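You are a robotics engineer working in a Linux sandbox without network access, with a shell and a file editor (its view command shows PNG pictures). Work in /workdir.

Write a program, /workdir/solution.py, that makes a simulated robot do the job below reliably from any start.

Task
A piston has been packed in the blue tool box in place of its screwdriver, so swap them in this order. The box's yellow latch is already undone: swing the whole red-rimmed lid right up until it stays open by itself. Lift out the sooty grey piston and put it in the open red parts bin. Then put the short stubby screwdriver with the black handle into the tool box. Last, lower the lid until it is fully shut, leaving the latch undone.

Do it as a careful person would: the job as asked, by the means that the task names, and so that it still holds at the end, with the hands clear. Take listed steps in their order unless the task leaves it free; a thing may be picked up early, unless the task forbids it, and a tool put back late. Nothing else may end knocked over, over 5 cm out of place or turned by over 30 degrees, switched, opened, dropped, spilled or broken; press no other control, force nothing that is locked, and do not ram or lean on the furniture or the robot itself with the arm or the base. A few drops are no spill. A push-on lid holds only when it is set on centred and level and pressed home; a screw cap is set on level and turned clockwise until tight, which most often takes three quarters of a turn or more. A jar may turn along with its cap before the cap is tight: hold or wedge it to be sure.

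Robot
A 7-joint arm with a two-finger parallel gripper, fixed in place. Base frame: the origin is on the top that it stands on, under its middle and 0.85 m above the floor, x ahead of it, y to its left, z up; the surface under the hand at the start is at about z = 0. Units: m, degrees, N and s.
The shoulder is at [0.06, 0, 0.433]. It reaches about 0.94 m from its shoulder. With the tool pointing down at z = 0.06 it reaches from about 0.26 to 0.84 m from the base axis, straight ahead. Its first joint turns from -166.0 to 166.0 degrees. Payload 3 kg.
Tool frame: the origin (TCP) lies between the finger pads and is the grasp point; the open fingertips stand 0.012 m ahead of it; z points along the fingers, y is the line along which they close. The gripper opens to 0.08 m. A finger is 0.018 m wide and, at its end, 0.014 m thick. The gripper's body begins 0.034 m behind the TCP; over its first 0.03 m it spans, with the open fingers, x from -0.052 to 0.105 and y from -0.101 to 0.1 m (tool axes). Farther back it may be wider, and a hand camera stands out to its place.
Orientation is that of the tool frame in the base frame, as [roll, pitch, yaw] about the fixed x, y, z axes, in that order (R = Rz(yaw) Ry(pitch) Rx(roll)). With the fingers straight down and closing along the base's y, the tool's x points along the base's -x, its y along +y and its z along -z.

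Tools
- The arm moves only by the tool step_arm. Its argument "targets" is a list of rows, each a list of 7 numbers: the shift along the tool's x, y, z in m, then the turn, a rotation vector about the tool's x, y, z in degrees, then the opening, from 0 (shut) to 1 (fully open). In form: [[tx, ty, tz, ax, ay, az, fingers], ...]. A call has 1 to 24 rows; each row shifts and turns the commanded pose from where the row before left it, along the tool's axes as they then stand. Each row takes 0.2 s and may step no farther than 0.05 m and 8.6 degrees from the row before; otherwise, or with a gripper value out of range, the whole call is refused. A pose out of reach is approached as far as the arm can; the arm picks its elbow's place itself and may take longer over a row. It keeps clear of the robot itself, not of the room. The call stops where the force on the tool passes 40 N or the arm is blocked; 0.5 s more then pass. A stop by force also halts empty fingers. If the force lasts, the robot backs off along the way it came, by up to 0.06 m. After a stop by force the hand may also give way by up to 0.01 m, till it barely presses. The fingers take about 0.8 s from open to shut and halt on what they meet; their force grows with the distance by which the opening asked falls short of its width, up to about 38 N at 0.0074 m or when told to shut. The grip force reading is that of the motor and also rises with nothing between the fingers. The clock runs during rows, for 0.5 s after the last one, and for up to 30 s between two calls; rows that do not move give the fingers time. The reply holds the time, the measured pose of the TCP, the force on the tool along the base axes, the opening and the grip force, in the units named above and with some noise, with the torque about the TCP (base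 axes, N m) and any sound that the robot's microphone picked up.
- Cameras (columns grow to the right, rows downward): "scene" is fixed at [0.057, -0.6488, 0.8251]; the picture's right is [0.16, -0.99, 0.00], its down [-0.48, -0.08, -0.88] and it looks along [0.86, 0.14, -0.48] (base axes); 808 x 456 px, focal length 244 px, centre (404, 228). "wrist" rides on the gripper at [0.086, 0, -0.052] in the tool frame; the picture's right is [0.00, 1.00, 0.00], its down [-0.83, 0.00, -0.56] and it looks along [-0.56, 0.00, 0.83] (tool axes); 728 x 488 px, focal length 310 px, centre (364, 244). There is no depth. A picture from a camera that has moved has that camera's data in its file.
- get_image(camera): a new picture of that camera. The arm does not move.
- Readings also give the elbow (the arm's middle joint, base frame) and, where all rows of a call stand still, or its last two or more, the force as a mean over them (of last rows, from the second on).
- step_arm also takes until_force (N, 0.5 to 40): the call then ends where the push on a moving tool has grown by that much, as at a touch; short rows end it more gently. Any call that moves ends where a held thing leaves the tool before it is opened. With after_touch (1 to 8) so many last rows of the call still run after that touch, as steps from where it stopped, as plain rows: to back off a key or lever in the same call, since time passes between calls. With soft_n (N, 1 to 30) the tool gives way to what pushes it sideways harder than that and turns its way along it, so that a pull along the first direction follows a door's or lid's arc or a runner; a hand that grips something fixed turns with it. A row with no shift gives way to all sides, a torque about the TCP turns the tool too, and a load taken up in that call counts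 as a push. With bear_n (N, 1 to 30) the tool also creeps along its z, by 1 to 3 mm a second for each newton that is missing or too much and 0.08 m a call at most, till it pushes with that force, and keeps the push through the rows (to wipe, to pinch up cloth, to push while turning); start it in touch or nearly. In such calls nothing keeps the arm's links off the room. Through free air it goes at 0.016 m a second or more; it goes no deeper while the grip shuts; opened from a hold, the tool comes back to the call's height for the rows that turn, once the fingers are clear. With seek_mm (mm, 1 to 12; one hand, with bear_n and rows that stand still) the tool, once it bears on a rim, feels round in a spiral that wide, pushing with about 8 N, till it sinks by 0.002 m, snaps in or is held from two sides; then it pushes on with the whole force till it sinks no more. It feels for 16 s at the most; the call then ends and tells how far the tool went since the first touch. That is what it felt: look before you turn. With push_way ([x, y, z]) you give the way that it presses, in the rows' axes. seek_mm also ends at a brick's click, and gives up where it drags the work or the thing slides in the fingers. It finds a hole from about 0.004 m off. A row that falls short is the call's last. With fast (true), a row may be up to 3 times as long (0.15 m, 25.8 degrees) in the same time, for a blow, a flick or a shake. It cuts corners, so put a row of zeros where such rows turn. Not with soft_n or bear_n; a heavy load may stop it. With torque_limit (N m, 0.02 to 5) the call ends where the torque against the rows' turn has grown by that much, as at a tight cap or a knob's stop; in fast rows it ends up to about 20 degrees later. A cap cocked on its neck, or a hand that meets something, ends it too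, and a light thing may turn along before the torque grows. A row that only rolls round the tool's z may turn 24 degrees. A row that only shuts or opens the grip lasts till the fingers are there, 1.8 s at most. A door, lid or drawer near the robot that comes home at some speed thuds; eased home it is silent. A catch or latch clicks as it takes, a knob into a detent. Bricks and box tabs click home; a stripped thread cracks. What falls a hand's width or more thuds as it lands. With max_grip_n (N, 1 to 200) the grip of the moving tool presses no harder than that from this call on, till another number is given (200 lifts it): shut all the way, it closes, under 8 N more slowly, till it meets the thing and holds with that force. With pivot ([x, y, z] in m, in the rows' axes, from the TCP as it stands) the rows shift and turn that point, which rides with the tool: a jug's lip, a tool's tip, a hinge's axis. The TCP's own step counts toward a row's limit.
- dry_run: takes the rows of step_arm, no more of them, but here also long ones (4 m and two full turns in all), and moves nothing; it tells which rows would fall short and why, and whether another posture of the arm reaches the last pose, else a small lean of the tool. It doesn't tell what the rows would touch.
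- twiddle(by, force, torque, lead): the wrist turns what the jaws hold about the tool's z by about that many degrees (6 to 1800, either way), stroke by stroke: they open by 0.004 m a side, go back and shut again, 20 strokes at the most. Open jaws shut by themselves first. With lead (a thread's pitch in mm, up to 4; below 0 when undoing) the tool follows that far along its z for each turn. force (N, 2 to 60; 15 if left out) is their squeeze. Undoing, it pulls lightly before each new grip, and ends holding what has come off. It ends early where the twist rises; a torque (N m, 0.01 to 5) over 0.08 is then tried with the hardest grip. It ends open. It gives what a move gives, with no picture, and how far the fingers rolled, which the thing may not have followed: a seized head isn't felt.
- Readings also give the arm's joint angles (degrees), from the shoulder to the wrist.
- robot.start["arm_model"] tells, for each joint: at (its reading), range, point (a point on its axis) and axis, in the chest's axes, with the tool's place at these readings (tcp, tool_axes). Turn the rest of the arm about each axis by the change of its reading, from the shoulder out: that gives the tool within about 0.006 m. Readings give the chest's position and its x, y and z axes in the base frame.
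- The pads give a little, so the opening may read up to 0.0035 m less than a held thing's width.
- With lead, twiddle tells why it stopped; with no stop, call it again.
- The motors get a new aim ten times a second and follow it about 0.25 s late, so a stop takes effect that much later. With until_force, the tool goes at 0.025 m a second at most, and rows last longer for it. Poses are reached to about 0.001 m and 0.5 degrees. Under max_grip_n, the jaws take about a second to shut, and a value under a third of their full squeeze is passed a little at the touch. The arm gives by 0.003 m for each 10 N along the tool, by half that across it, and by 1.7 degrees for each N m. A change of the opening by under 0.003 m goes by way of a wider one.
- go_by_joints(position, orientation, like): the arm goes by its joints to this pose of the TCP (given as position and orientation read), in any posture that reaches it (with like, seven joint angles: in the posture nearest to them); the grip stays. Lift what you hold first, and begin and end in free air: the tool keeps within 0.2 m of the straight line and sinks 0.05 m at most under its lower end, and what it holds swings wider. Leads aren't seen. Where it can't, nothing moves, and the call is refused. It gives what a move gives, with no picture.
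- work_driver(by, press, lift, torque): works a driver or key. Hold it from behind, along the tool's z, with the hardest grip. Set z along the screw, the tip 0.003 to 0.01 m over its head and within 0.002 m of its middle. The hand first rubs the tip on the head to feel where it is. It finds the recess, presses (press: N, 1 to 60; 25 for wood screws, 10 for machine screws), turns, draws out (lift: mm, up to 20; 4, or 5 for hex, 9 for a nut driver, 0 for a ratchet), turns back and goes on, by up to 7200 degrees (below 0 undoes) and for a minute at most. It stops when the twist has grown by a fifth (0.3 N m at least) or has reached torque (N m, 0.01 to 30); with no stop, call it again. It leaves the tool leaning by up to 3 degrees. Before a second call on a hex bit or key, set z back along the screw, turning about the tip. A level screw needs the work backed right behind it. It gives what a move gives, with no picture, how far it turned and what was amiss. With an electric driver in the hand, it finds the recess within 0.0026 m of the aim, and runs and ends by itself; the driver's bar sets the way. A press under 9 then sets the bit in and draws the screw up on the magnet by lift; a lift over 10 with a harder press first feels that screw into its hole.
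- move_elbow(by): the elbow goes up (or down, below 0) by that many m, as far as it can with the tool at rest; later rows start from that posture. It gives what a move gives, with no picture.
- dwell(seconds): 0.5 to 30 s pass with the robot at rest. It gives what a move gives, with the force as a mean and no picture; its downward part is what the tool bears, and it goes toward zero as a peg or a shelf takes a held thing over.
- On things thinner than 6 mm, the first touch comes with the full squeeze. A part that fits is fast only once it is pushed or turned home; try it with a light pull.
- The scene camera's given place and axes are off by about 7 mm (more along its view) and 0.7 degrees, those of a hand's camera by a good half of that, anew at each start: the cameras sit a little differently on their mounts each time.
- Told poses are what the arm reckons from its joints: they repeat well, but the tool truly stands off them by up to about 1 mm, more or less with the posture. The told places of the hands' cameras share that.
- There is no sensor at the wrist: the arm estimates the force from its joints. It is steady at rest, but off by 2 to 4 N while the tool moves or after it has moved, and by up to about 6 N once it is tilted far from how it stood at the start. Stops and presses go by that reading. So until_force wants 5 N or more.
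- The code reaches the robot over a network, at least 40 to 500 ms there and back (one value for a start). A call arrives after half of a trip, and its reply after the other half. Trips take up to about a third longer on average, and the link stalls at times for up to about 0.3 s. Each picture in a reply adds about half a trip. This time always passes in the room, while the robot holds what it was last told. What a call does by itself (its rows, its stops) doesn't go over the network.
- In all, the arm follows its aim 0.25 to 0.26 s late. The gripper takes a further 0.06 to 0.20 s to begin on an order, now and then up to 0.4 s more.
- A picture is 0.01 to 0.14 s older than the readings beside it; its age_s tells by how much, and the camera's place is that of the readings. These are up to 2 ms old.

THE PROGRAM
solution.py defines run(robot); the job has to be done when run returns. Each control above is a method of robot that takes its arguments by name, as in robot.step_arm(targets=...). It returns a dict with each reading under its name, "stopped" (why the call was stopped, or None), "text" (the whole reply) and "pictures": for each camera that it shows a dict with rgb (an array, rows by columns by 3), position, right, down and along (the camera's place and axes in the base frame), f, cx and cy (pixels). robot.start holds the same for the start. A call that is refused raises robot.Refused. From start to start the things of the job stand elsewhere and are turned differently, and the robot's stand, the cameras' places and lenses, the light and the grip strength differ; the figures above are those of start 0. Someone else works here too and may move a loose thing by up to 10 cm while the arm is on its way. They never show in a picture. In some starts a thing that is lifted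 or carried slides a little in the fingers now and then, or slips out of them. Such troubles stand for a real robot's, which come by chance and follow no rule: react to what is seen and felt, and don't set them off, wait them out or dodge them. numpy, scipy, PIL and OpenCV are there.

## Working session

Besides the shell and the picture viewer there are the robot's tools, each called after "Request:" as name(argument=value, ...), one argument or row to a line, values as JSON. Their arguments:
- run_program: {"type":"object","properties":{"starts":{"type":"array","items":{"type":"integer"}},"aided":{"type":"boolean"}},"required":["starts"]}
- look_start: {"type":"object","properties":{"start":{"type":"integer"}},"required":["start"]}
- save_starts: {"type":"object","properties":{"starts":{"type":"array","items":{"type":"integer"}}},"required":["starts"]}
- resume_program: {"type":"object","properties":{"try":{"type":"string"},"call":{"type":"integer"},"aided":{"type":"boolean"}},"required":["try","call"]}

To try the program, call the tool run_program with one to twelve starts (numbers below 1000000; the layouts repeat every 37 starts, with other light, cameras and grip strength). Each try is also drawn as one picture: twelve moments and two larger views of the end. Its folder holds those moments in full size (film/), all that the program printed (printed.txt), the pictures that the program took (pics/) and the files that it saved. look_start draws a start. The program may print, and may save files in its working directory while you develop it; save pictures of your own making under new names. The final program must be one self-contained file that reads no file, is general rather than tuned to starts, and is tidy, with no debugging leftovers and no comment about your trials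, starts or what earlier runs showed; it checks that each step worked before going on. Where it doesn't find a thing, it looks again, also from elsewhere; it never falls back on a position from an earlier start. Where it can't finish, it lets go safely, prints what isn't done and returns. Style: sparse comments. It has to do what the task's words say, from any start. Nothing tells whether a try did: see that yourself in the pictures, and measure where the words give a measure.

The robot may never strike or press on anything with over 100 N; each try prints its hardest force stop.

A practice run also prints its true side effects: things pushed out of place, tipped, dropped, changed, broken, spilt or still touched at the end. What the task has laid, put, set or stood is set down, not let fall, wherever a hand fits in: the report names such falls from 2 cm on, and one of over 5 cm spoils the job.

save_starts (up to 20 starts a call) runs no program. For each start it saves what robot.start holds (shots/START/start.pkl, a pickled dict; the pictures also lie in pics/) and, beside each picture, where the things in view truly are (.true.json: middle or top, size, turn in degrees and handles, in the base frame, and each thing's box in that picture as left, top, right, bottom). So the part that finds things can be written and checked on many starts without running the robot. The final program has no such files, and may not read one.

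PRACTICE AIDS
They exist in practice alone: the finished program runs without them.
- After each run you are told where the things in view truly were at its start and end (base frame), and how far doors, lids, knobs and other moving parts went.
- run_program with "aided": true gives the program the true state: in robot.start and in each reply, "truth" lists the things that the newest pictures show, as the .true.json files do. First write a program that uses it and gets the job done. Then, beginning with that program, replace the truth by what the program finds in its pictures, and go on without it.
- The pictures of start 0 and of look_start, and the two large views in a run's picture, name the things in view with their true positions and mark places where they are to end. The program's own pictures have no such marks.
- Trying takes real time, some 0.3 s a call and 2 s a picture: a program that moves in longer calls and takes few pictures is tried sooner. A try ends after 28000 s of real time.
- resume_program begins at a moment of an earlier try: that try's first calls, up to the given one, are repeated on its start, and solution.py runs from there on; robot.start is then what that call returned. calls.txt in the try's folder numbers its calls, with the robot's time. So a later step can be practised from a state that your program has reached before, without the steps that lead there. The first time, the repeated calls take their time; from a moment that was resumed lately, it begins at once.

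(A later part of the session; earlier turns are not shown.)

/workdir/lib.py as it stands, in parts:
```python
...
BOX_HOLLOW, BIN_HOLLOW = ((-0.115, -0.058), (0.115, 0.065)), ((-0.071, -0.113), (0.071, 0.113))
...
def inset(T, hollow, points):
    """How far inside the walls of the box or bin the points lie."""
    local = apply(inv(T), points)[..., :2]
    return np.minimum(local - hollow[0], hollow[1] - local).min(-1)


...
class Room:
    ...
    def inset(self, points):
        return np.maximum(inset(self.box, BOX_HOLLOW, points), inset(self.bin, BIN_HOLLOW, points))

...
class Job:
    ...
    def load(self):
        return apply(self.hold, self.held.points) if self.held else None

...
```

Request:
run_program(
  starts=[13,8,9,11,15,17],
  aided=true,
)

```text
start 13: the program ran to its end; ended at 410 s after 169 calls; force stops 0; side effects: none; picture: runs/017_start13/film.png
truly, at the start (base frame, m): tool box lid middle [0.45, 0.004, 0.096], turned to -0.0 degrees (shut 0.0, open 100.0); clear organiser cover middle [0.451, 0.004, 0.118], turned to -0.0 degrees (shut 0.0, open 85.0); left red clip middle [0.474, -0.066, 0.104], turned to -0.0 degrees (shut 0.0, open 80.0); yellow latch middle [0.429, -0.093, 0.102], turned to 79.8 degrees (shut 0.0, open 80.0); right red clip middle [0.524, -0.066, 0.104], turned to -0.0 degrees (shut 0.0, open 80.0); measuring jug middle [0.37, 0.3, 0.073], turned 20.0 degrees; new air filter middle [0.35, 0.15, 0.027], turned 4.0 degrees; blue tool box middle [0.45, 0.0, 0.044], turned 0.0 degrees; open grease tin middle [0.49, 0.16, 0.018], turned 0.0 degrees; lid middle [0.49, 0.51, 0.216], turned 10.0 degrees
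truly, at the end (base frame, m): tool box lid middle [0.448, 0.002, 0.096], turned to -0.0 degrees (shut 0.0, open 100.0); clear organiser cover middle [0.45, 0.002, 0.118], turned to -0.0 degrees (shut 0.0, open 85.0); left red clip middle [0.472, -0.067, 0.104], turned to 0.0 degrees (shut 0.0, open 80.0); yellow latch middle [0.427, -0.094, 0.102], turned to 79.4 degrees (shut 0.0, open 80.0); right red clip middle [0.522, -0.068, 0.104], turned to 0.0 degrees (shut 0.0, open 80.0); blue tool box middle [0.448, -0.001, 0.044], turned 0.0 degrees; new air filter middle [0.35, 0.15, 0.027], turned 4.0 degrees; open grease tin middle [0.49, 0.16, 0.018], turned 0.0 degrees; measuring jug middle [0.37, 0.3, 0.073], turned 20.0 degrees; parts bin middle [0.658, 0.225, 0.063], turned -173.0 degrees; new spark plug middle [0.18, 0.16, 0.044], turned 0.0 degrees; spark plug stand middle [0.18, 0.16, 0.011], turned 0.0 degrees
truly, parts that move: tool box lid turns from 0 (shut) to 100 (open) degrees: -0 at the start, -0 to 100 on the way, -0 at the end; clear organiser cover turns from 0 (shut) to 85 (open) degrees: -0 at the start, -0 to 0.4 on the way, -0 at the end; left red clip turns from 0 (shut) to 80 (open) degrees: -0 at the start, -0 to -0 on the way, 0 at the end; yellow latch turns from 0 (shut) to 80 (open) degrees: 79.8 at the start, 78.5 to 80 on the way, 79.4 at the end; right red clip turns from 0 (shut) to 80 (open) degrees: -0 at the start, -0 to -0 on the way, 0 at the end; kitchen scale tare button slides from 0 (shut) to 2 (open) mm: -0 at the start, -0 to -0 on the way, -0 at the end; bottom right small-parts cabinet drawer slides from 0 (shut) to 125 (open) mm: 0 at the start, 0 to 0 on the way, 0 at the end; degreaser bottle trigger turns from 0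 (shut) to 20 (open) degrees: -0 at the start, -0 to -0 on the way, -0 at the end

start 8: the program ran to its end; ended at 220 s after 94 calls; force stops 0; side effects: none; picture: runs/017_start8/film.png
truly, at the start (base frame, m): tool box lid middle [0.55, 0.004, 0.096], turned to -0.0 degrees (shut 0.0, open 100.0); stubby screwdriver middle [0.727, -0.08, 0.017], turned 131.0 degrees; yellow latch middle [0.529, -0.093, 0.102], turned to 79.8 degrees (shut 0.0, open 80.0); left red clip middle [0.574, -0.066, 0.104], turned to -0.0 degrees (shut 0.0, open 80.0); clear organiser cover middle [0.551, 0.004, 0.118], turned to -0.0 degrees (shut 0.0, open 85.0); right red clip middle [0.624, -0.066, 0.104], turned to -0.0 degrees (shut 0.0, open 80.0)
truly, at the end (base frame, m): tool box lid middle [0.546, 0.007, 0.096], turned to -0.0 degrees (shut 0.0, open 100.0); sooty piston middle [0.869, 0.223, 0.028], turned -88.0 degrees; clear organiser cover middle [0.548, 0.006, 0.118], turned to -0.0 degrees (shut 0.0, open 85.0); left red clip middle [0.57, -0.063, 0.104], turned to 0.0 degrees (shut 0.0, open 80.0); yellow latch middle [0.524, -0.09, 0.102], turned to 79.5 degrees (shut 0.0, open 80.0); right red clip middle [0.62, -0.064, 0.104], turned to 0.0 degrees (shut 0.0, open 80.0); blue tool box middle [0.546, 0.003, 0.044], turned -1.0 degrees; new air filter middle [0.45, 0.15, 0.027], turned 4.0 degrees; open grease tin middle [0.59, 0.16, 0.018], turned 0.0 degrees; measuring jug middle [0.47, 0.3, 0.073], turned 20.0 degrees; new spark plug middle [0.28, 0.16, 0.044], turned 0.0 degrees; spark plug stand middle [0.28, 0.16, 0.011], turned 0.0 degrees; degreaser bottle trigger middle [0.241, 0.29, 0.18], turned to -0.0 degrees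 (shut 0.0, open 20.0)
truly, parts that move: tool box lid turns from 0 (shut) to 100 (open) degrees: -0 at the start, -0 to 100 on the way, -0 at the end; yellow latch turns from 0 (shut) to 80 (open) degrees: 79.8 at the start, 79.2 to 80 on the way, 79.5 at the end; left red clip turns from 0 (shut) to 80 (open) degrees: -0 at the start, -0 to -0 on the way, 0 at the end; clear organiser cover turns from 0 (shut) to 85 (open) degrees: -0 at the start, -0 to 0.4 on the way, -0 at the end; right red clip turns from 0 (shut) to 80 (open) degrees: -0 at the start, -0 to -0 on the way, 0 at the end; degreaser bottle trigger turns from 0 (shut) to 20 (open) degrees: -0 at the start, -0 to -0 on the way, -0 at the end; kitchen scale tare button slides from 0 (shut) to 2 (open) mm: -0 at the start, -0 to -0 on the way, -0 at the end

start 9: the program ran to its end; ended at 232 s after 102 calls; force stops 0; side effects: none; picture: runs/017_start9/film.png
truly, at the start (base frame, m): tool box lid middle [0.45, 0.004, 0.096], turned to -0.0 degrees (shut 0.0, open 100.0); stubby screwdriver middle [0.886, 0.009, 0.017], turned 33.0 degrees; yellow latch middle [0.429, -0.093, 0.102], turned to 79.8 degrees (shut 0.0, open 80.0); left red clip middle [0.474, -0.066, 0.104], turned to -0.0 degrees (shut 0.0, open 80.0); right red clip middle [0.524, -0.066, 0.104], turned to -0.0 degrees (shut 0.0, open 80.0); clear organiser cover middle [0.451, 0.004, 0.118], turned to -0.0 degrees (shut 0.0, open 85.0)
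truly, at the end (base frame, m): tool box lid middle [0.449, 0.001, 0.096], turned to -0.0 degrees (shut 0.0, open 100.0); sooty piston middle [0.681, 0.322, 0.028], turned 82.0 degrees; clear organiser cover middle [0.45, 0.001, 0.118], turned to -0.0 degrees (shut 0.0, open 85.0); left red clip middle [0.472, -0.068, 0.104], turned to 0.0 degrees (shut 0.0, open 80.0); yellow latch middle [0.427, -0.095, 0.102], turned to 79.5 degrees (shut 0.0, open 80.0); right red clip middle [0.522, -0.069, 0.104], turned to 0.0 degrees (shut 0.0, open 80.0); blue tool box middle [0.449, -0.002, 0.044], turned 0.0 degrees; new air filter middle [0.35, 0.15, 0.027], turned 4.0 degrees; open grease tin middle [0.49, 0.16, 0.018], turned 0.0 degrees; measuring jug middle [0.37, 0.3, 0.073], turned 20.0 degrees; new spark plug middle [0.18, 0.16, 0.044], turned 0.0 degrees; spark plug stand middle [0.18, 0.16, 0.011], turned 0.0 degrees
truly, parts that move: tool box lid turns from 0 (shut) to 100 (open) degrees: -0 at the start, -0 to 100 on the way, -0 at the end; yellow latch turns from 0 (shut) to 80 (open) degrees: 79.8 at the start, 77.8 to 79.8 on the way, 79.5 at the end; left red clip turns from 0 (shut) to 80 (open) degrees: -0 at the start, -0 to -0 on the way, 0 at the end; right red clip turns from 0 (shut) to 80 (open) degrees: -0 at the start, -0 to -0 on the way, 0 at the end; clear organiser cover turns from 0 (shut) to 85 (open) degrees: -0 at the start, -0 to 0.4 on the way, -0 at the end; kitchen scale tare button slides from 0 (shut) to 2 (open) mm: -0 at the start, -0 to -0 on the way, -0 at the end; degreaser bottle trigger turns from 0 (shut) to 20 (open) degrees: -0 at the start, -0 to -0 on the way, -0 at the end

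start 11: the program ran to its end; ended at 348 s after 129 calls; force stops 0; side effects: none; picture: runs/017_start11/film.png
truly, at the start (base frame, m): tool box lid middle [0.45, 0.004, 0.096], turned to -0.0 degrees (shut 0.0, open 100.0); stubby screwdriver middle [0.854, -0.044, 0.017], turned -155.0 degrees; yellow latch middle [0.429, -0.093, 0.102], turned to 79.8 degrees (shut 0.0, open 80.0); left red clip middle [0.474, -0.066, 0.104], turned to -0.0 degrees (shut 0.0, open 80.0); right red clip middle [0.524, -0.066, 0.104], turned to -0.0 degrees (shut 0.0, open 80.0); clear organiser cover middle [0.451, 0.004, 0.118], turned to -0.0 degrees (shut 0.0, open 85.0)
truly, at the end (base frame, m): tool box lid middle [0.447, 0.001, 0.096], turned to -0.0 degrees (shut 0.0, open 100.0); clear organiser cover middle [0.448, 0.001, 0.118], turned to -0.0 degrees (shut 0.0, open 85.0); left red clip middle [0.47, -0.068, 0.104], turned to 0.0 degrees (shut 0.0, open 80.0); yellow latch middle [0.425, -0.095, 0.102], turned to 79.5 degrees (shut 0.0, open 80.0); right red clip middle [0.52, -0.069, 0.104], turned to 0.0 degrees (shut 0.0, open 80.0); blue tool box middle [0.447, -0.002, 0.044], turned 0.0 degrees; new air filter middle [0.35, 0.15, 0.027], turned 4.0 degrees; open grease tin middle [0.49, 0.16, 0.018], turned 0.0 degrees; measuring jug middle [0.37, 0.3, 0.073], turned 20.0 degrees; new spark plug middle [0.18, 0.16, 0.044], turned 0.0 degrees; parts bin middle [0.726, 0.146, 0.063], turned 17.0 degrees; spark plug stand middle [0.18, 0.16, 0.011], turned 0.0 degrees
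truly, parts that move: tool box lid turns from 0 (shut) to 100 (open) degrees: -0 at the start, -0 to 100 on the way, -0 at the end; yellow latch turns from 0 (shut) to 80 (open) degrees: 79.8 at the start, 77.8 to 79.8 on the way, 79.5 at the end; left red clip turns from 0 (shut) to 80 (open) degrees: -0 at the start, -0 to -0 on the way, 0 at the end; right red clip turns from 0 (shut) to 80 (open) degrees: -0 at the start, -0 to -0 on the way, 0 at the end; clear organiser cover turns from 0 (shut) to 85 (open) degrees: -0 at the start, -0 to 0.4 on the way, -0 at the end; degreaser bottle trigger turns from 0 (shut) to 20 (open) degrees: -0 at the start, -0 to -0 on the way, -0 at the end; kitchen scale tare button slides from 0 (shut) to 2 (open) mm: -0 at the start, -0 to -0 on the way, -0 at the end

start 15: the program ran to its end; ended at 226 s after 101 calls; force stops 0; side effects: none; picture: runs/017_start15/film.png
truly, at the start (base frame, m): tool box lid middle [0.45, 0.004, 0.096], turned to -0.0 degrees (shut 0.0, open 100.0); parts bin top [0.704, 0.153, 0.004], turned -3.0 degrees; stubby screwdriver middle [0.836, 0.005, 0.017], turned 101.0 degrees; yellow latch middle [0.429, -0.093, 0.102], turned to 79.8 degrees (shut 0.0, open 80.0); left red clip middle [0.474, -0.066, 0.104], turned to -0.0 degrees (shut 0.0, open 80.0); right red clip middle [0.524, -0.066, 0.104], turned to -0.0 degrees (shut 0.0, open 80.0); clear organiser cover middle [0.451, 0.004, 0.118], turned to -0.0 degrees (shut 0.0, open 85.0); blue tool box middle [0.45, 0.0, 0.044], turned 0.0 degrees
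truly, at the end (base frame, m): tool box lid middle [0.448, 0.007, 0.096], turned to -0.0 degrees (shut 0.0, open 100.0); sooty piston middle [0.656, 0.14, 0.028], turned -89.0 degrees; parts bin top [0.704, 0.153, 0.004], turned -3.0 degrees; clear organiser cover middle [0.449, 0.007, 0.118], turned to -0.0 degrees (shut 0.0, open 85.0); left red clip middle [0.473, -0.062, 0.104], turned to -0.0 degrees (shut 0.0, open 80.0); yellow latch middle [0.428, -0.09, 0.102], turned to 79.9 degrees (shut 0.0, open 80.0); right red clip middle [0.523, -0.062, 0.104], turned to -0.0 degrees (shut 0.0, open 80.0); blue tool box middle [0.448, 0.003, 0.044], turned 0.0 degrees; new air filter middle [0.35, 0.15, 0.027], turned 4.0 degrees; open grease tin middle [0.49, 0.16, 0.018], turned 0.0 degrees; measuring jug middle [0.37, 0.3, 0.073], turned 20.0 degrees; parts bin middle [0.704, 0.153, 0.063], turned -3.0 degrees; new spark plug middle [0.18, 0.16, 0.044], turned 0.0 degrees; spark plug stand middle [0.18, 0.16, 0.011], turned 0.0 degrees
truly, parts that move: tool box lid turns from 0 (shut) to 100 (open) degrees: -0 at the start, -0 to 100 on the way, -0 at the end; yellow latch turns from 0 (shut) to 80 (open) degrees: 79.8 at the start, 79.6 to 80 on the way, 79.9 at the end; left red clip turns from 0 (shut) to 80 (open) degrees: -0 at the start, -0 to -0 on the way, -0 at the end; right red clip turns from 0 (shut) to 80 (open) degrees: -0 at the start, -0 to -0 on the way, -0 at the end; clear organiser cover turns from 0 (shut) to 85 (open) degrees: -0 at the start, -0 to 0.4 on the way, -0 at the end; kitchen scale tare button slides from 0 (shut) to 2 (open) mm: -0 at the start, -0 to -0 on the way, -0 at the end

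start 17: the program ran to its end; ended at 213 s after 92 calls; force stops 0; side effects: none; picture: runs/017_start17/film.png
truly, at the start (base frame, m): tool box lid middle [0.55, 0.004, 0.096], turned to -0.0 degrees (shut 0.0, open 100.0); stubby screwdriver middle [0.879, -0.02, 0.017], turned -9.0 degrees; degreaser bottle trigger middle [0.241, 0.29, 0.18], turned to -0.0 degrees (shut 0.0, open 20.0); degreaser bottle middle [0.27, 0.3, 0.112], turned 20.0 degrees; measuring jug middle [0.47, 0.3, 0.073], turned 20.0 degrees; lid middle [0.59, 0.51, 0.216], turned 10.0 degrees; kitchen scale tare button middle [0.405, 0.404, 0.019], slid to -0.0 (shut 0.0, open 0.002); new spark plug middle [0.28, 0.16, 0.044], turned 0.0 degrees; ultrasonic bath plug middle [0.25, 0.618, 0.16], turned 0.0 degrees; new air filter middle [0.45, 0.15, 0.027], turned 4.0 degrees; kitchen scale middle [0.35, 0.49, 0.009], turned 0.0 degrees; motor oil bottle middle [0.59, 0.51, 0.112], turned 10.0 degrees; spark plug stand middle [0.28, 0.16, 0.011], turned 0.0 degrees; brass jet block middle [0.18, 0.22, 0.009], turned 20.0 degrees; clear organiser cover middle [0.551, 0.004, 0.118], turned to -0.0 degrees (shut 0.0, open 85.0); open grease tin middle [0.59, 0.16, 0.018], turned 0.0 degrees
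truly, at the end (base frame, m): tool box lid middle [0.549, 0.001, 0.096], turned to -0.0 degrees (shut 0.0, open 100.0); sooty piston middle [0.862, 0.254, 0.028], turned -163.0 degrees; clear organiser cover middle [0.55, 0.0, 0.118], turned to -0.0 degrees (shut 0.0, open 85.0); left red clip middle [0.572, -0.069, 0.104], turned to 0.0 degrees (shut 0.0, open 80.0); yellow latch middle [0.527, -0.096, 0.102], turned to 79.4 degrees (shut 0.0, open 80.0); right red clip middle [0.622, -0.069, 0.104], turned to 0.0 degrees (shut 0.0, open 80.0); blue tool box middle [0.549, -0.003, 0.044], turned 0.0 degrees; new air filter middle [0.45, 0.15, 0.027], turned 4.0 degrees; open grease tin middle [0.59, 0.16, 0.018], turned 0.0 degrees; measuring jug middle [0.47, 0.3, 0.073], turned 20.0 degrees; new spark plug middle [0.28, 0.16, 0.044], turned 0.0 degrees; spark plug stand middle [0.28, 0.16, 0.011], turned 0.0 degrees; parts bin middle [0.834, 0.214, 0.063], turned 116.0 degrees
truly, parts that move: tool box lid turns from 0 (shut) to 100 (open) degrees: -0 at the start, -0 to 100 on the way, -0 at the end; degreaser bottle trigger turns from 0 (shut) to 20 (open) degrees: -0 at the start, -0 to -0 on the way, -0 at the end; kitchen scale tare button slides from 0 (shut) to 2 (open) mm: -0 at the start, -0 to -0 on the way, -0 at the end; clear organiser cover turns from 0 (shut) to 85 (open) degrees: -0 at the start, -0 to 0.4 on the way, -0 at the end; left red clip turns from 0 (shut) to 80 (open) degrees: -0 at the start, -0 to -0 on the way, 0 at the end; right red clip turns from 0 (shut) to 80 (open) degrees: -0 at the start, -0 to -0 on the way, 0 at the end; yellow latch turns from 0 (shut) to 80 (open) degrees: 79.8 at the start, 77.4 to 79.8 on the way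, 79.4 at the end
```

```bash
cd /workdir && python3 sm.py 017; cat > endst.py <<'E'
import sys,glob,pickle
from lib import *
for d in sorted(sum([glob.glob('runs/'+a+'*') for a in sys.argv[1:]],[])):
    last={}
    for p in sorted(glob.glob(d+'/p*.pkl'),key=lambda s:int(s.split('/p')[-1][:-4])):
        x=pickle.load(open(p,'rb'))
        for t in x['truth'] or []:
            if t['name'] in('sooty piston','stubby screwdriver'): last[t['name']]=t
    a,b=last['sooty piston'],last['stubby screwdriver']
    print(d[5:],'piston inset %.3f z %.3f'%(inset(x['bin'],BIN_HOLLOW,np.array(a['centre'])),a['centre'][2]),'driver inset %.3f z %.3f'%(inset(x['box'],BOX_HOLLOW,np.array(b['centre'])),b['centre'][2]))
E
python3 endst.py 017
```

```text
017_start8 pick-p@11[-2.2 -0.1 0] w38.7 put.67(2 -1 -0.5) pick-s@14[-2.2 1.5 -2] w35.0 put.73(0 -2 0.5) way20.9@15 
017_start9 pick-p@11[0.2 -2.0 -0] w39.8 put.80(2 -0 -0.2) pick-s@14[-0.5 -1.8 -0] w35.1 put.77(0 2 -0.1) 
017_start11 pick-p@11[-0.6 -3.2 0] w39.4 put.72(1 -1 -0.2) pick-s@14[-1.6 -1.8 -0] w5.4 ASIDE SETBACK:a thing slipped out pick-s@20[-1.8 -1.6 -2] w34.7 put.71(-0 1 0.2) STOP@290:clock: 289.9 
017_start13 s?[0.6]@6 s?[0.54]@7 s?[0.53]@8 pick-p@14[-0.5 -2.8 0] w39.8 put.80(-2 -0 0.8) STOP@154:clock: 153.5 pick-s@17[-1.2 -1.4 0] w34.7 STOP@190:clock: 189.7 SETBACK:a thing slipped out pick-s@22[-0.4 -1.5 1] w34.9 SETBACK:a thing slipped out pick-s@28[-2.0 -2.8 0] w35.1 ASIDE pick-s@30[-0.5 -2.5 -0] w35.0 put.79(-0 2 -0.1) 
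017_start15 pick-p@11[0.7 0.2 0] w39.5 put.79(-0 -1 0.1) pick-s@14[-0.3 1.9 -0] w34.5 put.73(1 -1 -0.0) 
017_start17 pick-p@11[0.2 -2.5 -0] w38.3 put.73(-2 1 0.6) pick-s@14[-1.6 -2.3 -0] w35.4 put.73(-1 1 -0.2) STOP@171:clock: 170.9 
017_start11 piston inset 0.031 z 0.028 driver inset 0.060 z 0.021
017_start13 piston inset 0.029 z 0.028 driver inset 0.060 z 0.014
017_start15 piston inset 0.025 z 0.028 driver inset 0.060 z 0.021
017_start17 piston inset 0.047 z 0.028 driver inset 0.061 z 0.021
017_start8 piston inset 0.065 z 0.028 driver inset 0.060 z 0.021
017_start9 piston inset 0.025 z 0.028 driver inset 0.060 z 0.021
```

Request:
run_program(
  starts=[19,20,21,22,25,26],
  aided=true,
)

```text
start 19: the program ran to its end; ended at 282 s after 112 calls; force stops 0; side effects: none; picture: runs/018_start19/film.png
truly, at the start (base frame, m): tool box lid middle [0.55, 0.004, 0.096], turned to -0.0 degrees (shut 0.0, open 100.0); parts bin top [0.72, 0.27, 0.004], turned 0.0 degrees; stubby screwdriver middle [0.872, -0.033, 0.017], turned -149.0 degrees; yellow latch middle [0.529, -0.093, 0.102], turned to 79.8 degrees (shut 0.0, open 80.0); left red clip middle [0.574, -0.066, 0.104], turned to -0.0 degrees (shut 0.0, open 80.0); clear organiser cover middle [0.551, 0.004, 0.118], turned to -0.0 degrees (shut 0.0, open 85.0); right red clip middle [0.624, -0.066, 0.104], turned to -0.0 degrees (shut 0.0, open 80.0)
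truly, at the end (base frame, m): tool box lid middle [0.547, 0.001, 0.096], turned to -0.0 degrees (shut 0.0, open 100.0); sooty piston middle [0.676, 0.251, 0.028], turned -82.0 degrees; parts bin top [0.72, 0.27, 0.004], turned 0.0 degrees; clear organiser cover middle [0.548, 0.001, 0.118], turned to -0.0 degrees (shut 0.0, open 85.0); left red clip middle [0.571, -0.068, 0.104], turned to -0.0 degrees (shut 0.0, open 80.0); yellow latch middle [0.526, -0.095, 0.102], turned to 79.3 degrees (shut 0.0, open 80.0); right red clip middle [0.621, -0.068, 0.104], turned to -0.0 degrees (shut 0.0, open 80.0); blue tool box middle [0.547, -0.002, 0.044], turned 0.0 degrees; new air filter middle [0.45, 0.15, 0.027], turned 4.0 degrees; open grease tin middle [0.59, 0.16, 0.018], turned 0.0 degrees; measuring jug middle [0.47, 0.3, 0.073], turned 20.0 degrees; new spark plug middle [0.28, 0.16, 0.044], turned 0.0 degrees; parts bin middle [0.72, 0.27, 0.063], turned 0.0 degrees; spark plug stand middle [0.28, 0.16, 0.011], turned 0.0 degrees
truly, parts that move: tool box lid turns from 0 (shut) to 100 (open) degrees: -0 at the start, -0 to 100 on the way, -0 at the end; yellow latch turns from 0 (shut) to 80 (open) degrees: 79.8 at the start, 78.8 to 80 on the way, 79.3 at the end; left red clip turns from 0 (shut) to 80 (open) degrees: -0 at the start, -0 to -0 on the way, -0 at the end; clear organiser cover turns from 0 (shut) to 85 (open) degrees: -0 at the start, -0 to 0.4 on the way, -0 at the end; right red clip turns from 0 (shut) to 80 (open) degrees: -0 at the start, -0 to -0 on the way, -0 at the end; kitchen scale tare button slides from 0 (shut) to 2 (open) mm: -0 at the start, -0 to -0 on the way, -0 at the end; degreaser bottle trigger turns from 0 (shut)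 to 20 (open) degrees: -0 at the start, -0 to -0 on the way, -0 at the end

start 20: the program ran to its end; ended at 234 s after 90 calls; force stops 0; side effects: none; picture: runs/018_start20/film.png
truly, at the start (base frame, m): tool box lid middle [0.55, 0.004, 0.096], turned to -0.0 degrees (shut 0.0, open 100.0); parts bin top [0.72, 0.27, 0.004], turned 0.0 degrees; stubby screwdriver middle [0.806, -0.081, 0.017], turned 101.0 degrees; yellow latch middle [0.529, -0.093, 0.102], turned to 79.8 degrees (shut 0.0, open 80.0); left red clip middle [0.574, -0.066, 0.104], turned to -0.0 degrees (shut 0.0, open 80.0); right red clip middle [0.624, -0.066, 0.104], turned to -0.0 degrees (shut 0.0, open 80.0); clear organiser cover middle [0.551, 0.004, 0.118], turned to -0.0 degrees (shut 0.0, open 85.0)
truly, at the end (base frame, m): tool box lid middle [0.549, 0.001, 0.096], turned to -0.0 degrees (shut 0.0, open 100.0); sooty piston middle [0.676, 0.249, 0.028], turned -90.0 degrees; parts bin top [0.72, 0.27, 0.004], turned 0.0 degrees; clear organiser cover middle [0.55, 0.0, 0.118], turned to -0.0 degrees (shut 0.0, open 85.0); left red clip middle [0.573, -0.069, 0.104], turned to 0.0 degrees (shut 0.0, open 80.0); yellow latch middle [0.528, -0.096, 0.102], turned to 78.6 degrees (shut 0.0, open 80.0); right red clip middle [0.623, -0.069, 0.104], turned to 0.0 degrees (shut 0.0, open 80.0); blue tool box middle [0.548, -0.003, 0.044], turned 0.0 degrees; new air filter middle [0.45, 0.15, 0.027], turned 4.0 degrees; open grease tin middle [0.59, 0.16, 0.018], turned 0.0 degrees; measuring jug middle [0.47, 0.3, 0.073], turned 20.0 degrees; new spark plug middle [0.28, 0.16, 0.044], turned 0.0 degrees; parts bin middle [0.72, 0.27, 0.063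], turned 0.0 degrees; spark plug stand middle [0.28, 0.16, 0.011], turned 0.0 degrees
truly, parts that move: tool box lid turns from 0 (shut) to 100 (open) degrees: -0 at the start, -0 to 100 on the way, -0 at the end; yellow latch turns from 0 (shut) to 80 (open) degrees: 79.8 at the start, 76.7 to 79.8 on the way, 78.6 at the end; left red clip turns from 0 (shut) to 80 (open) degrees: -0 at the start, -0 to -0 on the way, 0 at the end; right red clip turns from 0 (shut) to 80 (open) degrees: -0 at the start, -0 to -0 on the way, 0 at the end; clear organiser cover turns from 0 (shut) to 85 (open) degrees: -0 at the start, -0 to 0.4 on the way, -0 at the end; kitchen scale tare button slides from 0 (shut) to 2 (open) mm: -0 at the start, -0 to -0 on the way, -0 at the end; degreaser bottle trigger turns from 0 (shut) to 20 (open) degrees: -0 at the start, -0 to -0 on the way, -0 at the end

start 21: the program ran to its end; ended at 406 s after 177 calls; force stops 0; side effects: none; picture: runs/018_start21/film.png
truly, at the start (base frame, m): tool box lid middle [0.45, 0.004, 0.096], turned to -0.0 degrees (shut 0.0, open 100.0); parts bin top [0.734, 0.207, 0.004], turned -47.0 degrees; stubby screwdriver middle [0.855, -0.097, 0.017], turned -148.0 degrees; clear organiser cover middle [0.451, 0.004, 0.118], turned to -0.0 degrees (shut 0.0, open 85.0); left red clip middle [0.474, -0.066, 0.104], turned to -0.0 degrees (shut 0.0, open 80.0); right red clip middle [0.524, -0.066, 0.104], turned to -0.0 degrees (shut 0.0, open 80.0); yellow latch middle [0.429, -0.093, 0.102], turned to 79.8 degrees (shut 0.0, open 80.0); measuring jug middle [0.37, 0.3, 0.073], turned 20.0 degrees; open grease tin middle [0.49, 0.16, 0.018], turned 0.0 degrees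; blue tool box middle [0.45, 0.0, 0.044], turned 0.0 degrees; new air filter middle [0.35, 0.15, 0.027], turned 4.0 degrees; lid middle [0.49, 0.51, 0.216], turned 10.0 degrees
truly, at the end (base frame, m): tool box lid middle [0.448, 0.0, 0.096], turned to -0.0 degrees (shut 0.0, open 100.0); sooty piston middle [0.699, 0.204, 0.024], turned -143.0 degrees; parts bin top [0.731, 0.21, 0.004], turned -48.0 degrees; clear organiser cover middle [0.449, 0.0, 0.118], turned to -0.0 degrees (shut 0.0, open 85.0); left red clip middle [0.472, -0.069, 0.104], turned to 0.0 degrees (shut 0.0, open 80.0); yellow latch middle [0.427, -0.096, 0.102], turned to 79.3 degrees (shut 0.0, open 80.0); right red clip middle [0.522, -0.069, 0.104], turned to 0.0 degrees (shut 0.0, open 80.0); blue tool box middle [0.448, -0.003, 0.044], turned 0.0 degrees; new air filter middle [0.35, 0.15, 0.027], turned 4.0 degrees; open grease tin middle [0.49, 0.16, 0.018], turned 0.0 degrees; measuring jug middle [0.37, 0.3, 0.073], turned 20.0 degrees; new spark plug middle [0.18, 0.16, 0.044], turned 0.0 degrees; spark plug stand middle [0.18, 0.16, 0.011], turned 0.0 degrees
truly, parts that move: tool box lid turns from 0 (shut) to 100 (open) degrees: -0 at the start, -0 to 100 on the way, -0 at the end; clear organiser cover turns from 0 (shut) to 85 (open) degrees: -0 at the start, -0 to 0.4 on the way, -0 at the end; left red clip turns from 0 (shut) to 80 (open) degrees: -0 at the start, -0 to -0 on the way, 0 at the end; right red clip turns from 0 (shut) to 80 (open) degrees: -0 at the start, -0 to -0 on the way, 0 at the end; yellow latch turns from 0 (shut) to 80 (open) degrees: 79.8 at the start, 76.8 to 79.8 on the way, 79.3 at the end; kitchen scale tare button slides from 0 (shut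) to 2 (open) mm: -0 at the start, -0 to -0 on the way, -0 at the end; degreaser bottle trigger turns from 0 (shut) to 20 (open) degrees: -0 at the start, -0 to -0 on the way, -0 at the end

start 22: the program ran to its end; ended at 324 s after 124 calls; force stops 0; side effects: none; picture: runs/018_start22/film.png
truly, at the start (base frame, m): tool box lid middle [0.45, 0.004, 0.096], turned to -0.0 degrees (shut 0.0, open 100.0); parts bin top [0.687, 0.198, 0.004], turned -70.0 degrees; stubby screwdriver middle [0.874, 0.032, 0.017], turned 112.0 degrees; lid middle [0.49, 0.51, 0.216], turned 10.0 degrees; measuring jug middle [0.37, 0.3, 0.073], turned 20.0 degrees; clear organiser cover middle [0.451, 0.004, 0.118], turned to -0.0 degrees (shut 0.0, open 85.0); new air filter middle [0.35, 0.15, 0.027], turned 4.0 degrees; open grease tin middle [0.49, 0.16, 0.018], turned 0.0 degrees; degreaser bottle middle [0.17, 0.3, 0.112], turned 20.0 degrees; lid middle [0.78, 0.41, 0.236], turned 10.0 degrees; left red clip middle [0.474, -0.066, 0.104], turned to -0.0 degrees (shut 0.0, open 80.0); motor oil bottle middle [0.49, 0.51, 0.112], turned 10.0 degrees
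truly, at the end (base frame, m): tool box lid middle [0.454, 0.005, 0.096], turned to -0.0 degrees (shut 0.0, open 100.0); sooty piston middle [0.686, 0.15, 0.028], turned 25.0 degrees; clear organiser cover middle [0.455, 0.005, 0.118], turned to -0.0 degrees (shut 0.0, open 85.0); left red clip middle [0.478, -0.064, 0.104], turned to 0.0 degrees (shut 0.0, open 80.0); yellow latch middle [0.433, -0.091, 0.102], turned to 79.3 degrees (shut 0.0, open 80.0); right red clip middle [0.528, -0.065, 0.104], turned to -0.0 degrees (shut 0.0, open 80.0); blue tool box middle [0.454, 0.002, 0.044], turned 0.0 degrees; open grease tin middle [0.49, 0.16, 0.018], turned 0.0 degrees; new air filter middle [0.35, 0.15, 0.027], turned 4.0 degrees; measuring jug middle [0.37, 0.3, 0.073], turned 20.0 degrees; parts bin middle [0.687, 0.198, 0.063], turned -70.0 degrees; new spark plug middle [0.18, 0.16, 0.044], turned 0.0 degrees; spark plug stand middle [0.18, 0.16, 0.011], turned 0.0 degrees
truly, parts that move: tool box lid turns from 0 (shut) to 100 (open) degrees: -0 at the start, -0 to 100 on the way, -0 at the end; clear organiser cover turns from 0 (shut) to 85 (open) degrees: -0 at the start, -0 to 0.4 on the way, -0 at the end; left red clip turns from 0 (shut) to 80 (open) degrees: -0 at the start, -0 to -0 on the way, 0 at the end; yellow latch turns from 0 (shut) to 80 (open) degrees: 79.8 at the start, 78.7 to 80 on the way, 79.3 at the end; right red clip turns from 0 (shut) to 80 (open) degrees: -0 at the start, -0 to -0 on the way, -0 at the end; kitchen scale tare button slides from 0 (shut) to 2 (open) mm: -0 at the start, -0 to -0 on the way, -0 at the end; degreaser bottle trigger turns from 0 (shut) to 20 (open) degrees: -0 at the start, -0 to -0 on the way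, -0 at the end

start 25: the program ran to its end; ended at 240 s after 100 calls; force stops 0; side effects: none; picture: runs/018_start25/film.png
truly, at the start (base frame, m): tool box lid middle [0.45, 0.004, 0.096], turned to -0.0 degrees (shut 0.0, open 100.0); stubby screwdriver middle [0.859, -0.043, 0.017], turned 165.0 degrees; yellow latch middle [0.429, -0.093, 0.102], turned to 79.8 degrees (shut 0.0, open 80.0); left red clip middle [0.474, -0.066, 0.104], turned to -0.0 degrees (shut 0.0, open 80.0); right red clip middle [0.524, -0.066, 0.104], turned to -0.0 degrees (shut 0.0, open 80.0)
truly, at the end (base frame, m): tool box lid middle [0.447, 0.002, 0.096], turned to -0.0 degrees (shut 0.0, open 100.0); clear organiser cover middle [0.449, 0.002, 0.118], turned to -0.0 degrees (shut 0.0, open 85.0); left red clip middle [0.471, -0.067, 0.104], turned to 0.0 degrees (shut 0.0, open 80.0); yellow latch middle [0.426, -0.094, 0.102], turned to 79.8 degrees (shut 0.0, open 80.0); right red clip middle [0.521, -0.068, 0.104], turned to 0.0 degrees (shut 0.0, open 80.0); blue tool box middle [0.447, -0.001, 0.044], turned -1.0 degrees; new air filter middle [0.35, 0.15, 0.027], turned 4.0 degrees; open grease tin middle [0.49, 0.16, 0.018], turned 0.0 degrees; measuring jug middle [0.37, 0.3, 0.073], turned 20.0 degrees; new spark plug middle [0.18, 0.16, 0.044], turned 0.0 degrees; parts bin middle [0.721, 0.152, 0.063], turned -9.0 degrees; spark plug stand middle [0.18, 0.16, 0.011], turned 0.0 degrees
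truly, parts that move: tool box lid turns from 0 (shut) to 100 (open) degrees: -0 at the start, -0 to 100 on the way, -0 at the end; yellow latch turns from 0 (shut) to 80 (open) degrees: 79.8 at the start, 79.6 to 80 on the way, 79.8 at the end; left red clip turns from 0 (shut) to 80 (open) degrees: -0 at the start, -0 to -0 on the way, 0 at the end; right red clip turns from 0 (shut) to 80 (open) degrees: -0 at the start, -0 to -0 on the way, 0 at the end; clear organiser cover turns from 0 (shut) to 85 (open) degrees: -0 at the start, -0 to 0.4 on the way, -0 at the end; kitchen scale tare button slides from 0 (shut) to 2 (open) mm: -0 at the start, -0 to -0 on the way, -0 at the end; degreaser bottle trigger turns from 0 (shut) to 20 (open) degrees: -0 at the start, -0 to -0 on the way, -0 at the end

start 26: the program ran to its end; ended at 290 s after 113 calls; force stops 0; side effects: none; picture: runs/018_start26/film.png
truly, at the start (base frame, m): tool box lid middle [0.55, 0.004, 0.096], turned to -0.0 degrees (shut 0.0, open 100.0); stubby screwdriver middle [0.757, -0.025, 0.017], turned -22.0 degrees; degreaser bottle trigger middle [0.241, 0.29, 0.18], turned to -0.0 degrees (shut 0.0, open 20.0); measuring jug middle [0.47, 0.3, 0.073], turned 20.0 degrees; degreaser bottle middle [0.27, 0.3, 0.112], turned 20.0 degrees; lid middle [0.59, 0.51, 0.216], turned 10.0 degrees; bottom right small-parts cabinet drawer middle [0.196, 0.545, 0.449], slid to 0.0 (shut 0.0, open 0.125); kitchen scale tare button middle [0.405, 0.404, 0.019], slid to -0.0 (shut 0.0, open 0.002); third right small-parts cabinet drawer middle [0.196, 0.545, 0.522], slid to 0.0 (shut 0.0, open 0.125); new air filter middle [0.45, 0.15, 0.027], turned 4.0 degrees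; new spark plug middle [0.28, 0.16, 0.044], turned 0.0 degrees; motor oil bottle middle [0.59, 0.51, 0.112], turned 10.0 degrees; spark plug stand middle [0.28, 0.16, 0.011], turned 0.0 degrees; kitchen scale middle [0.35, 0.49, 0.009], turned 0.0 degrees; second right small-parts cabinet drawer middle [0.196, 0.545, 0.595], slid to 0.0 (shut 0.0, open 0.125); bottom third small-parts cabinet drawer middle [0.099, 0.545, 0.449], slid to 0.0 (shut 0.0, open 0.125)
truly, at the end (base frame, m): tool box lid middle [0.545, 0.001, 0.096], turned to -0.0 degrees (shut 0.0, open 100.0); clear organiser cover middle [0.546, 0.001, 0.118], turned to -0.0 degrees (shut 0.0, open 85.0); left red clip middle [0.569, -0.068, 0.104], turned to -0.0 degrees (shut 0.0, open 80.0); yellow latch middle [0.524, -0.095, 0.102], turned to 79.3 degrees (shut 0.0, open 80.0); right red clip middle [0.619, -0.069, 0.104], turned to -0.0 degrees (shut 0.0, open 80.0); blue tool box middle [0.545, -0.003, 0.044], turned 0.0 degrees; new air filter middle [0.45, 0.15, 0.027], turned 4.0 degrees; open grease tin middle [0.59, 0.16, 0.018], turned 0.0 degrees; measuring jug middle [0.47, 0.3, 0.073], turned 20.0 degrees; new spark plug middle [0.28, 0.16, 0.044], turned 0.0 degrees; spark plug stand middle [0.28, 0.16, 0.011], turned 0.0 degrees; parts bin middle [0.821, 0.196, 0.063], turned 52.0 degrees
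truly, parts that move: tool box lid turns from 0 (shut) to 100 (open) degrees: -0 at the start, -0 to 100 on the way, -0 at the end; degreaser bottle trigger turns from 0 (shut) to 20 (open) degrees: -0 at the start, -0 to -0 on the way, -0 at the end; bottom right small-parts cabinet drawer slides from 0 (shut) to 125 (open) mm: 0 at the start, 0 to 0 on the way, 0 at the end; kitchen scale tare button slides from 0 (shut) to 2 (open) mm: -0 at the start, -0 to -0 on the way, -0 at the end; third right small-parts cabinet drawer slides from 0 (shut) to 125 (open) mm: 0 at the start, 0 to 0 on the way, 0 at the end; second right small-parts cabinet drawer slides from 0 (shut) to 125 (open) mm: 0 at the start, 0 to 0 on the way, 0 at the end; bottom third small-parts cabinet drawer slides from 0 (shut) to 125 (open) mm: 0 at the start, 0 to 0 on the way, 0 at the end; clear organiser cover turns from 0 (shut) to 85 (open) degrees: -0 at the start, -0 to 0.4 on the way, -0 at the end
```

```bash
cd /workdir && python3 sm.py 018; python3 endst.py 018; for r in 017_start11 017_start13 017_start17 018_start21; do echo == $r; grep -h "stopped in\|SETB\|heard\|gripped\|lowered\|FEEL\|ASIDE\|^position\|STOP\|^wrist_force" runs/$r/log.txt | cut -c1-100; done
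```

```text
018_start19 pick-p@11[-1.1 -2.5 0] w39.3 put.81(0 0 0.1) pick-s@14[-1.3 -2.2 -2] w5.1 ASIDE pick-s@16[-0.5 -3.6 -2] w34.9 put.74(-3 0 -0.4) STOP@238:clock: 237.8 
018_start20 pick-p@11[-0.7 -1.4 0] w39.8 put.83(0 -1 0.1) pick-s@14[-1.2 -2.7 -1] w35.0 put.72(0 -1 0.1) way36.2@15 
018_start21 pick-p@11[0.2 -2.5 0] STOP@101:clock: 100.9 short(0 0 27 F-1 1 -1) SETBACK:the hand met something pick-p@15[0.1 -1.4 0] w42.8 STOP@143:clock: 142.7 SETBACK:a thing slipped out pick-p@18[-1.0 -1.9 -0] w46.6 way68.3@18 STOP@198:clock: 198.3 SETBACK:a thing slipped out pick-s@23[0.8 -2.3 -4] w35.5 ASIDE pick-s@25[0.2 -2.9 -1] w34.9 STOP@304:clock: 304.4 SETBACK:a thing slipped out pick-s@29[0.1 -2.0 1] w35.1 put.72(-3 -0 -0.1) short(0 1 3 F-2 1 5) 
018_start22 pick-p@11[2.4 0.2 0] w39.5 put.79(-2 0 0.1) pick-s@14[1.9 0.9 0] w5.3 ASIDE pick-s@16[1.8 -0.8 -2] w35.0 put.75(-0 1 0.1) 
018_start25 pick-p@11[-0.9 -2.3 0] w39.4 put.81(1 -2 0.2) pick-s@14[-1.9 -1.7 -2] w35.0 put.68(-0 1 0.2) 
018_start26 pick-p@11[-1.3 -2.4 0] w39.6 put.74(1 -0 0.5) FEEL 0.0093 -0.0088 pick-s@14[-2.2 -1.3 -0] w35.0 ASIDE pick-s@16[-1.3 -2.5 -2] w35.0 put.71(-3 0 -0.0) way34.2@17 
018_start19 piston inset 0.028 z 0.028 driver inset 0.060 z 0.021
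018_start20 piston inset 0.028 z 0.028 driver inset 0.061 z 0.021
018_start21 piston inset 0.053 z 0.024 driver inset 0.061 z 0.020
018_start22 piston inset 0.027 z 0.028 driver inset 0.059 z 0.021
018_start25 piston inset 0.027 z 0.028 driver inset 0.058 z 0.020
018_start26 piston inset 0.039 z 0.028 driver inset 0.059 z 0.021
== 017_start11
125 lowered 0.0004 0.0001 0.0000 0.5000 -0.2000 1.8
128 gripped 0.0394 0.0000 0.0000 0.0091 0.0140 0.0000 -0.9999 0.4000 -0.1000 1.7
158 lowered -0.0001 0.0004 -0.0003 0.8000 1.6 0.3000
197 lowered 0.0009 -0.0003 -0.0000 -0.7000 0.9000 -0.8000
199 gripped 0.0054 0.0469 -0.0000 0.0034 -0.9982 -0.0000 -0.0593 -0.8000 0.9000 -0.4000
201 ASIDE
211 SETBACK a thing slipped out of the fingers
262 lowered 0.0003 0.0002 -0.0001 -0.5000 0.7000 1.4
264 gripped 0.0347 -0.0008 -0.0000 0.0007 -0.9990 0.0000 0.0455 0.1000 0.6000 1.0
290 STOP clock: 289.9
position: [0.446, -0.0235, 0.0237]
wrist_force: [-0.1, -0.3, 0.2]
stopped in row 9: the force on the tool changed by as much as was asked; the commanded pose now lies
292 lowered 0.0006 -0.0004 0.0023 0.3000 -0.2000 -1.4
== 017_start13
121 lowered -0.0002 0.0006 0.0008 0.4000 -2.6 0.4000
123 gripped 0.0398 0.0003 -0.0000 0.0098 0.0157 0.0000 -0.9999 0.0000 -2.4 0.7000
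154 STOP clock: 153.5
position: [0.6236, 0.2329, 0.0424]
wrist_force: [1.7, 0.0, 4.1]
stopped in row 10: the force on the tool changed by as much as was asked; the commanded pose now lie
155 lowered 0.0001 -0.0000 0.0006 1.6 0.2000 3.7
186 lowered -0.0008 -0.0001 0.0002 0.6000 1.5 1.5
187 gripped 0.0347 0.0010 0.0000 0.0001 0.9997 0.0000 0.0262 0.5000 1.5 1.5
190 STOP clock: 189.7
position: [0.8002, 0.2067, 0.0552]
wrist_force: [0.7, 1.5, 1.2]
stopped in row 7: the held thing left the tool; the commanded pose is now the measured one -0.0004 0
191 SETBACK a thing slipped out of the fingers
232 lowered 0.0002 0.0002 -0.0000 1.9 0.5000 1.1
233 gripped 0.0349 -0.0002 0.0000 0.0003 1.0000 -0.0000 0.0076 2.1 0.7000 1.3
236 SETBACK a thing slipped out of the fingers
278 lowered 0.0002 -0.0007 -0.0004 2.8 1.6 -0.3000
280 gripped 0.0351 -0.0005 -0.0000 0.0020 0.9998 0.0000 0.0209 3.7 2.4 -0.9000
282 ASIDE
301 lowered 0.0007 -0.0002 -0.0003 0.9000 -1.3 0.4000
334 lowered -0.0004 -0.0003 0.0001 3.3 -0.2000 3.5
335 gripped 0.0350 -0.0003 0.0000 0.0003 -1.0000 -0.0000 0.0035 3.0 -0.2000 3.5
358 lowered -0.0003 -0.0010 0.0011 1.4 1.4 5.9
== 017_start17
89 lowered 0.0001 -0.0002 0.0006 -1.6 0.4000 -0.5000
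90 gripped 0.0383 -0.0004 -0.0000 0.0286 0.0070 -0.0000 -1.0000 -1.5 0.5000 0.5000
120 lowered -0.0002 -0.0002 0.0005 -0.4000 -0.8000 -1.1
148 lowered -0.0010 -0.0002 -0.0007 0.6000 -1.1 -0.5000
150 gripped 0.0354 -0.0004 0.0000 0.0021 -0.9887 -0.0000 0.1502 1.2 0.9000 -0.7000
171 STOP clock: 170.9
position: [0.5483, -0.023, 0.0253]
wrist_force: [-1.1, -0.8, -1.0]
stopped in row 9: the force on the tool changed by as much as was asked; the commanded pose now lies
172 lowered 0.0011 -0.0001 0.0015 -1.8 0.0000 -2.1
== 018_start21
101 STOP clock: 100.9
position: [0.4495, -0.0094, 0.0639]
wrist_force: [-0.9, 1.0, -0.8]
stopped in row 13: the force on the tool changed by as much as was asked; the commanded pose now lie
101 lowered 0.0003 0.0001 0.0274 -0.9000 1.0 -0.8000
101 SETBACK the hand met something on its way down
139 lowered 0.0003 0.0002 -0.0008 -1.7 1.3 -2.0
140 gripped 0.0428 -0.0018 -0.0000 0.0171 0.1548 -0.0000 -0.9879 -3.5 -0.2000 6.3
143 STOP clock: 142.7
position: [0.495, -0.0076, 0.0827]
wrist_force: [-0.7, 1.3, -2.0]
stopped in row 7: the held thing left the tool; the commanded pose is now the measured one -0.0012 -
144 SETBACK a thing slipped out of the fingers
181 lowered -0.0004 -0.0005 -0.0011 -4.1 0.2000 -0.8000
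183 gripped 0.0466 -0.0043 -0.0000 0.0223 0.2403 -0.0000 -0.9707 -5.2 0.7000 8.3
198 STOP clock: 198.3
position: [0.7088, 0.2106, 0.28]
wrist_force: [-1.4, 0.7, -0.9]
stopped in row 3: the held thing left the tool; the commanded pose is now the measured one 0.0217 -0
200 SETBACK a thing slipped out of the fingers
241 lowered -0.0003 -0.0005 0.0000 -2.6 0.0000 -0.3000
242 gripped 0.0355 -0.0009 -0.0000 0.0032 0.9239 -0.0000 -0.3828 -2.5 -0.3000 0.3000
244 ASIDE
262 lowered 0.0002 0.0001 0.0007 -3.4 -0.3000 -0.4000
294 lowered 0.0010 0.0000 -0.0000 -3.5 1.6 0.9000
296 gripped 0.0349 -0.0009 0.0000 0.0001 -1.0000 0.0000 0.0003 -3.5 1.2 0.3000
304 STOP clock: 304.4
position: [0.6028, -0.1141, 0.1149]
wrist_force: [-0.6, 0.3, -0.5]
stopped in row 11: the held thing left the tool; the commanded pose is now the measured one 0.0872 -
306 SETBACK a thing slipped out of the fingers
335 lowered 0.0001 -0.0009 0.0005 -1.9 1.2 -0.9000
336 gripped 0.0351 -0.0008 -0.0000 0.0005 -1.0000 -0.0000 0.0019 -1.8 1.3 -0.6000
358 lowered 0.0001 0.0010 0.0026 -2.5 1.3 5.1
```

```bash
cd /workdir && for r in 016_start1 017_start11 017_start13 018_start21; do echo == $r; grep -h "SETBACK a thing\|truth\|^position\|gripped" runs/$r/log.txt | awk '/gripped/{g=$3} /^position/{p=$0} /SETB/{print g, p; n=3; p=""; next} /truth/&&n>0{print "   ",$0;n--}' | cut -c1-90; done; grep -h "  way" runs/01[78]*/log.txt | awk '$4!="0.3100" && $4<0.299 {print $4}' | sort | cut -c1-4 | uniq -c | tr '\n' ';'
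```

```text
== 016_start1
0.0350 position: [0.8152, -0.0173, 0.059]
    184    truth stubby screwdriver [0.816, -0.012, 0.016] -91.0 0
    191    truth sooty piston [0.747, 0.241, 0.028] -156.0 0
    191    truth stubby screwdriver [0.816, -0.012, 0.016] -91.0 0
== 017_start11
0.0054 
    222    truth sooty piston [0.697, 0.097, 0.028] -68.0 0
    222    truth stubby screwdriver [0.758, -0.071, 0.016] 167.0 0
    225    truth sooty piston [0.697, 0.097, 0.028] -68.0 0
== 017_start13
0.0347 position: [0.8002, 0.2067, 0.0552]
    198    truth sooty piston [0.613, 0.234, 0.028] -82.0 0
    198    truth stubby screwdriver [0.799, 0.209, 0.016] 4.0 0
    200    truth sooty piston [0.613, 0.234, 0.028] -82.0 0
0.0349 
    243    truth sooty piston [0.613, 0.234, 0.028] -82.0 0
    243    truth stubby screwdriver [0.793, 0.266, 0.016] -14.0 154
    246    truth sooty piston [0.613, 0.234, 0.028] -82.0 0
== 018_start21
0.0428 position: [0.495, -0.0076, 0.0827]
    153    truth sooty piston [0.52, -0.012, 0.028] 2.0 0
    153    truth stubby screwdriver [0.877, -0.083, 0.016] -148.0 0
    155    truth sooty piston [0.52, -0.012, 0.028] 2.0 0
0.0466 position: [0.7088, 0.2106, 0.28]
    204    truth sooty piston [0.699, 0.204, 0.024] -143.0 90
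    204    truth stubby screwdriver [0.877, -0.083, 0.016] -148.0 0
    206    truth sooty piston [0.699, 0.204, 0.024] -143.0 90
0.0349 position: [0.6028, -0.1141, 0.1149]
    311    truth stubby screwdriver [0.671, -0.084, 0.016] 129.0 22
    314    truth sooty piston [0.699, 0.204, 0.024] -143.0 90
    314    truth stubby screwdriver [0.671, -0.084, 0.016] 129.0 22
      1 0.06;      1 0.10;      3 0.12;     10 0.15;      4 0.16;      1 0.17;      6 0.20;      3 0.22;      1 0.25;
```

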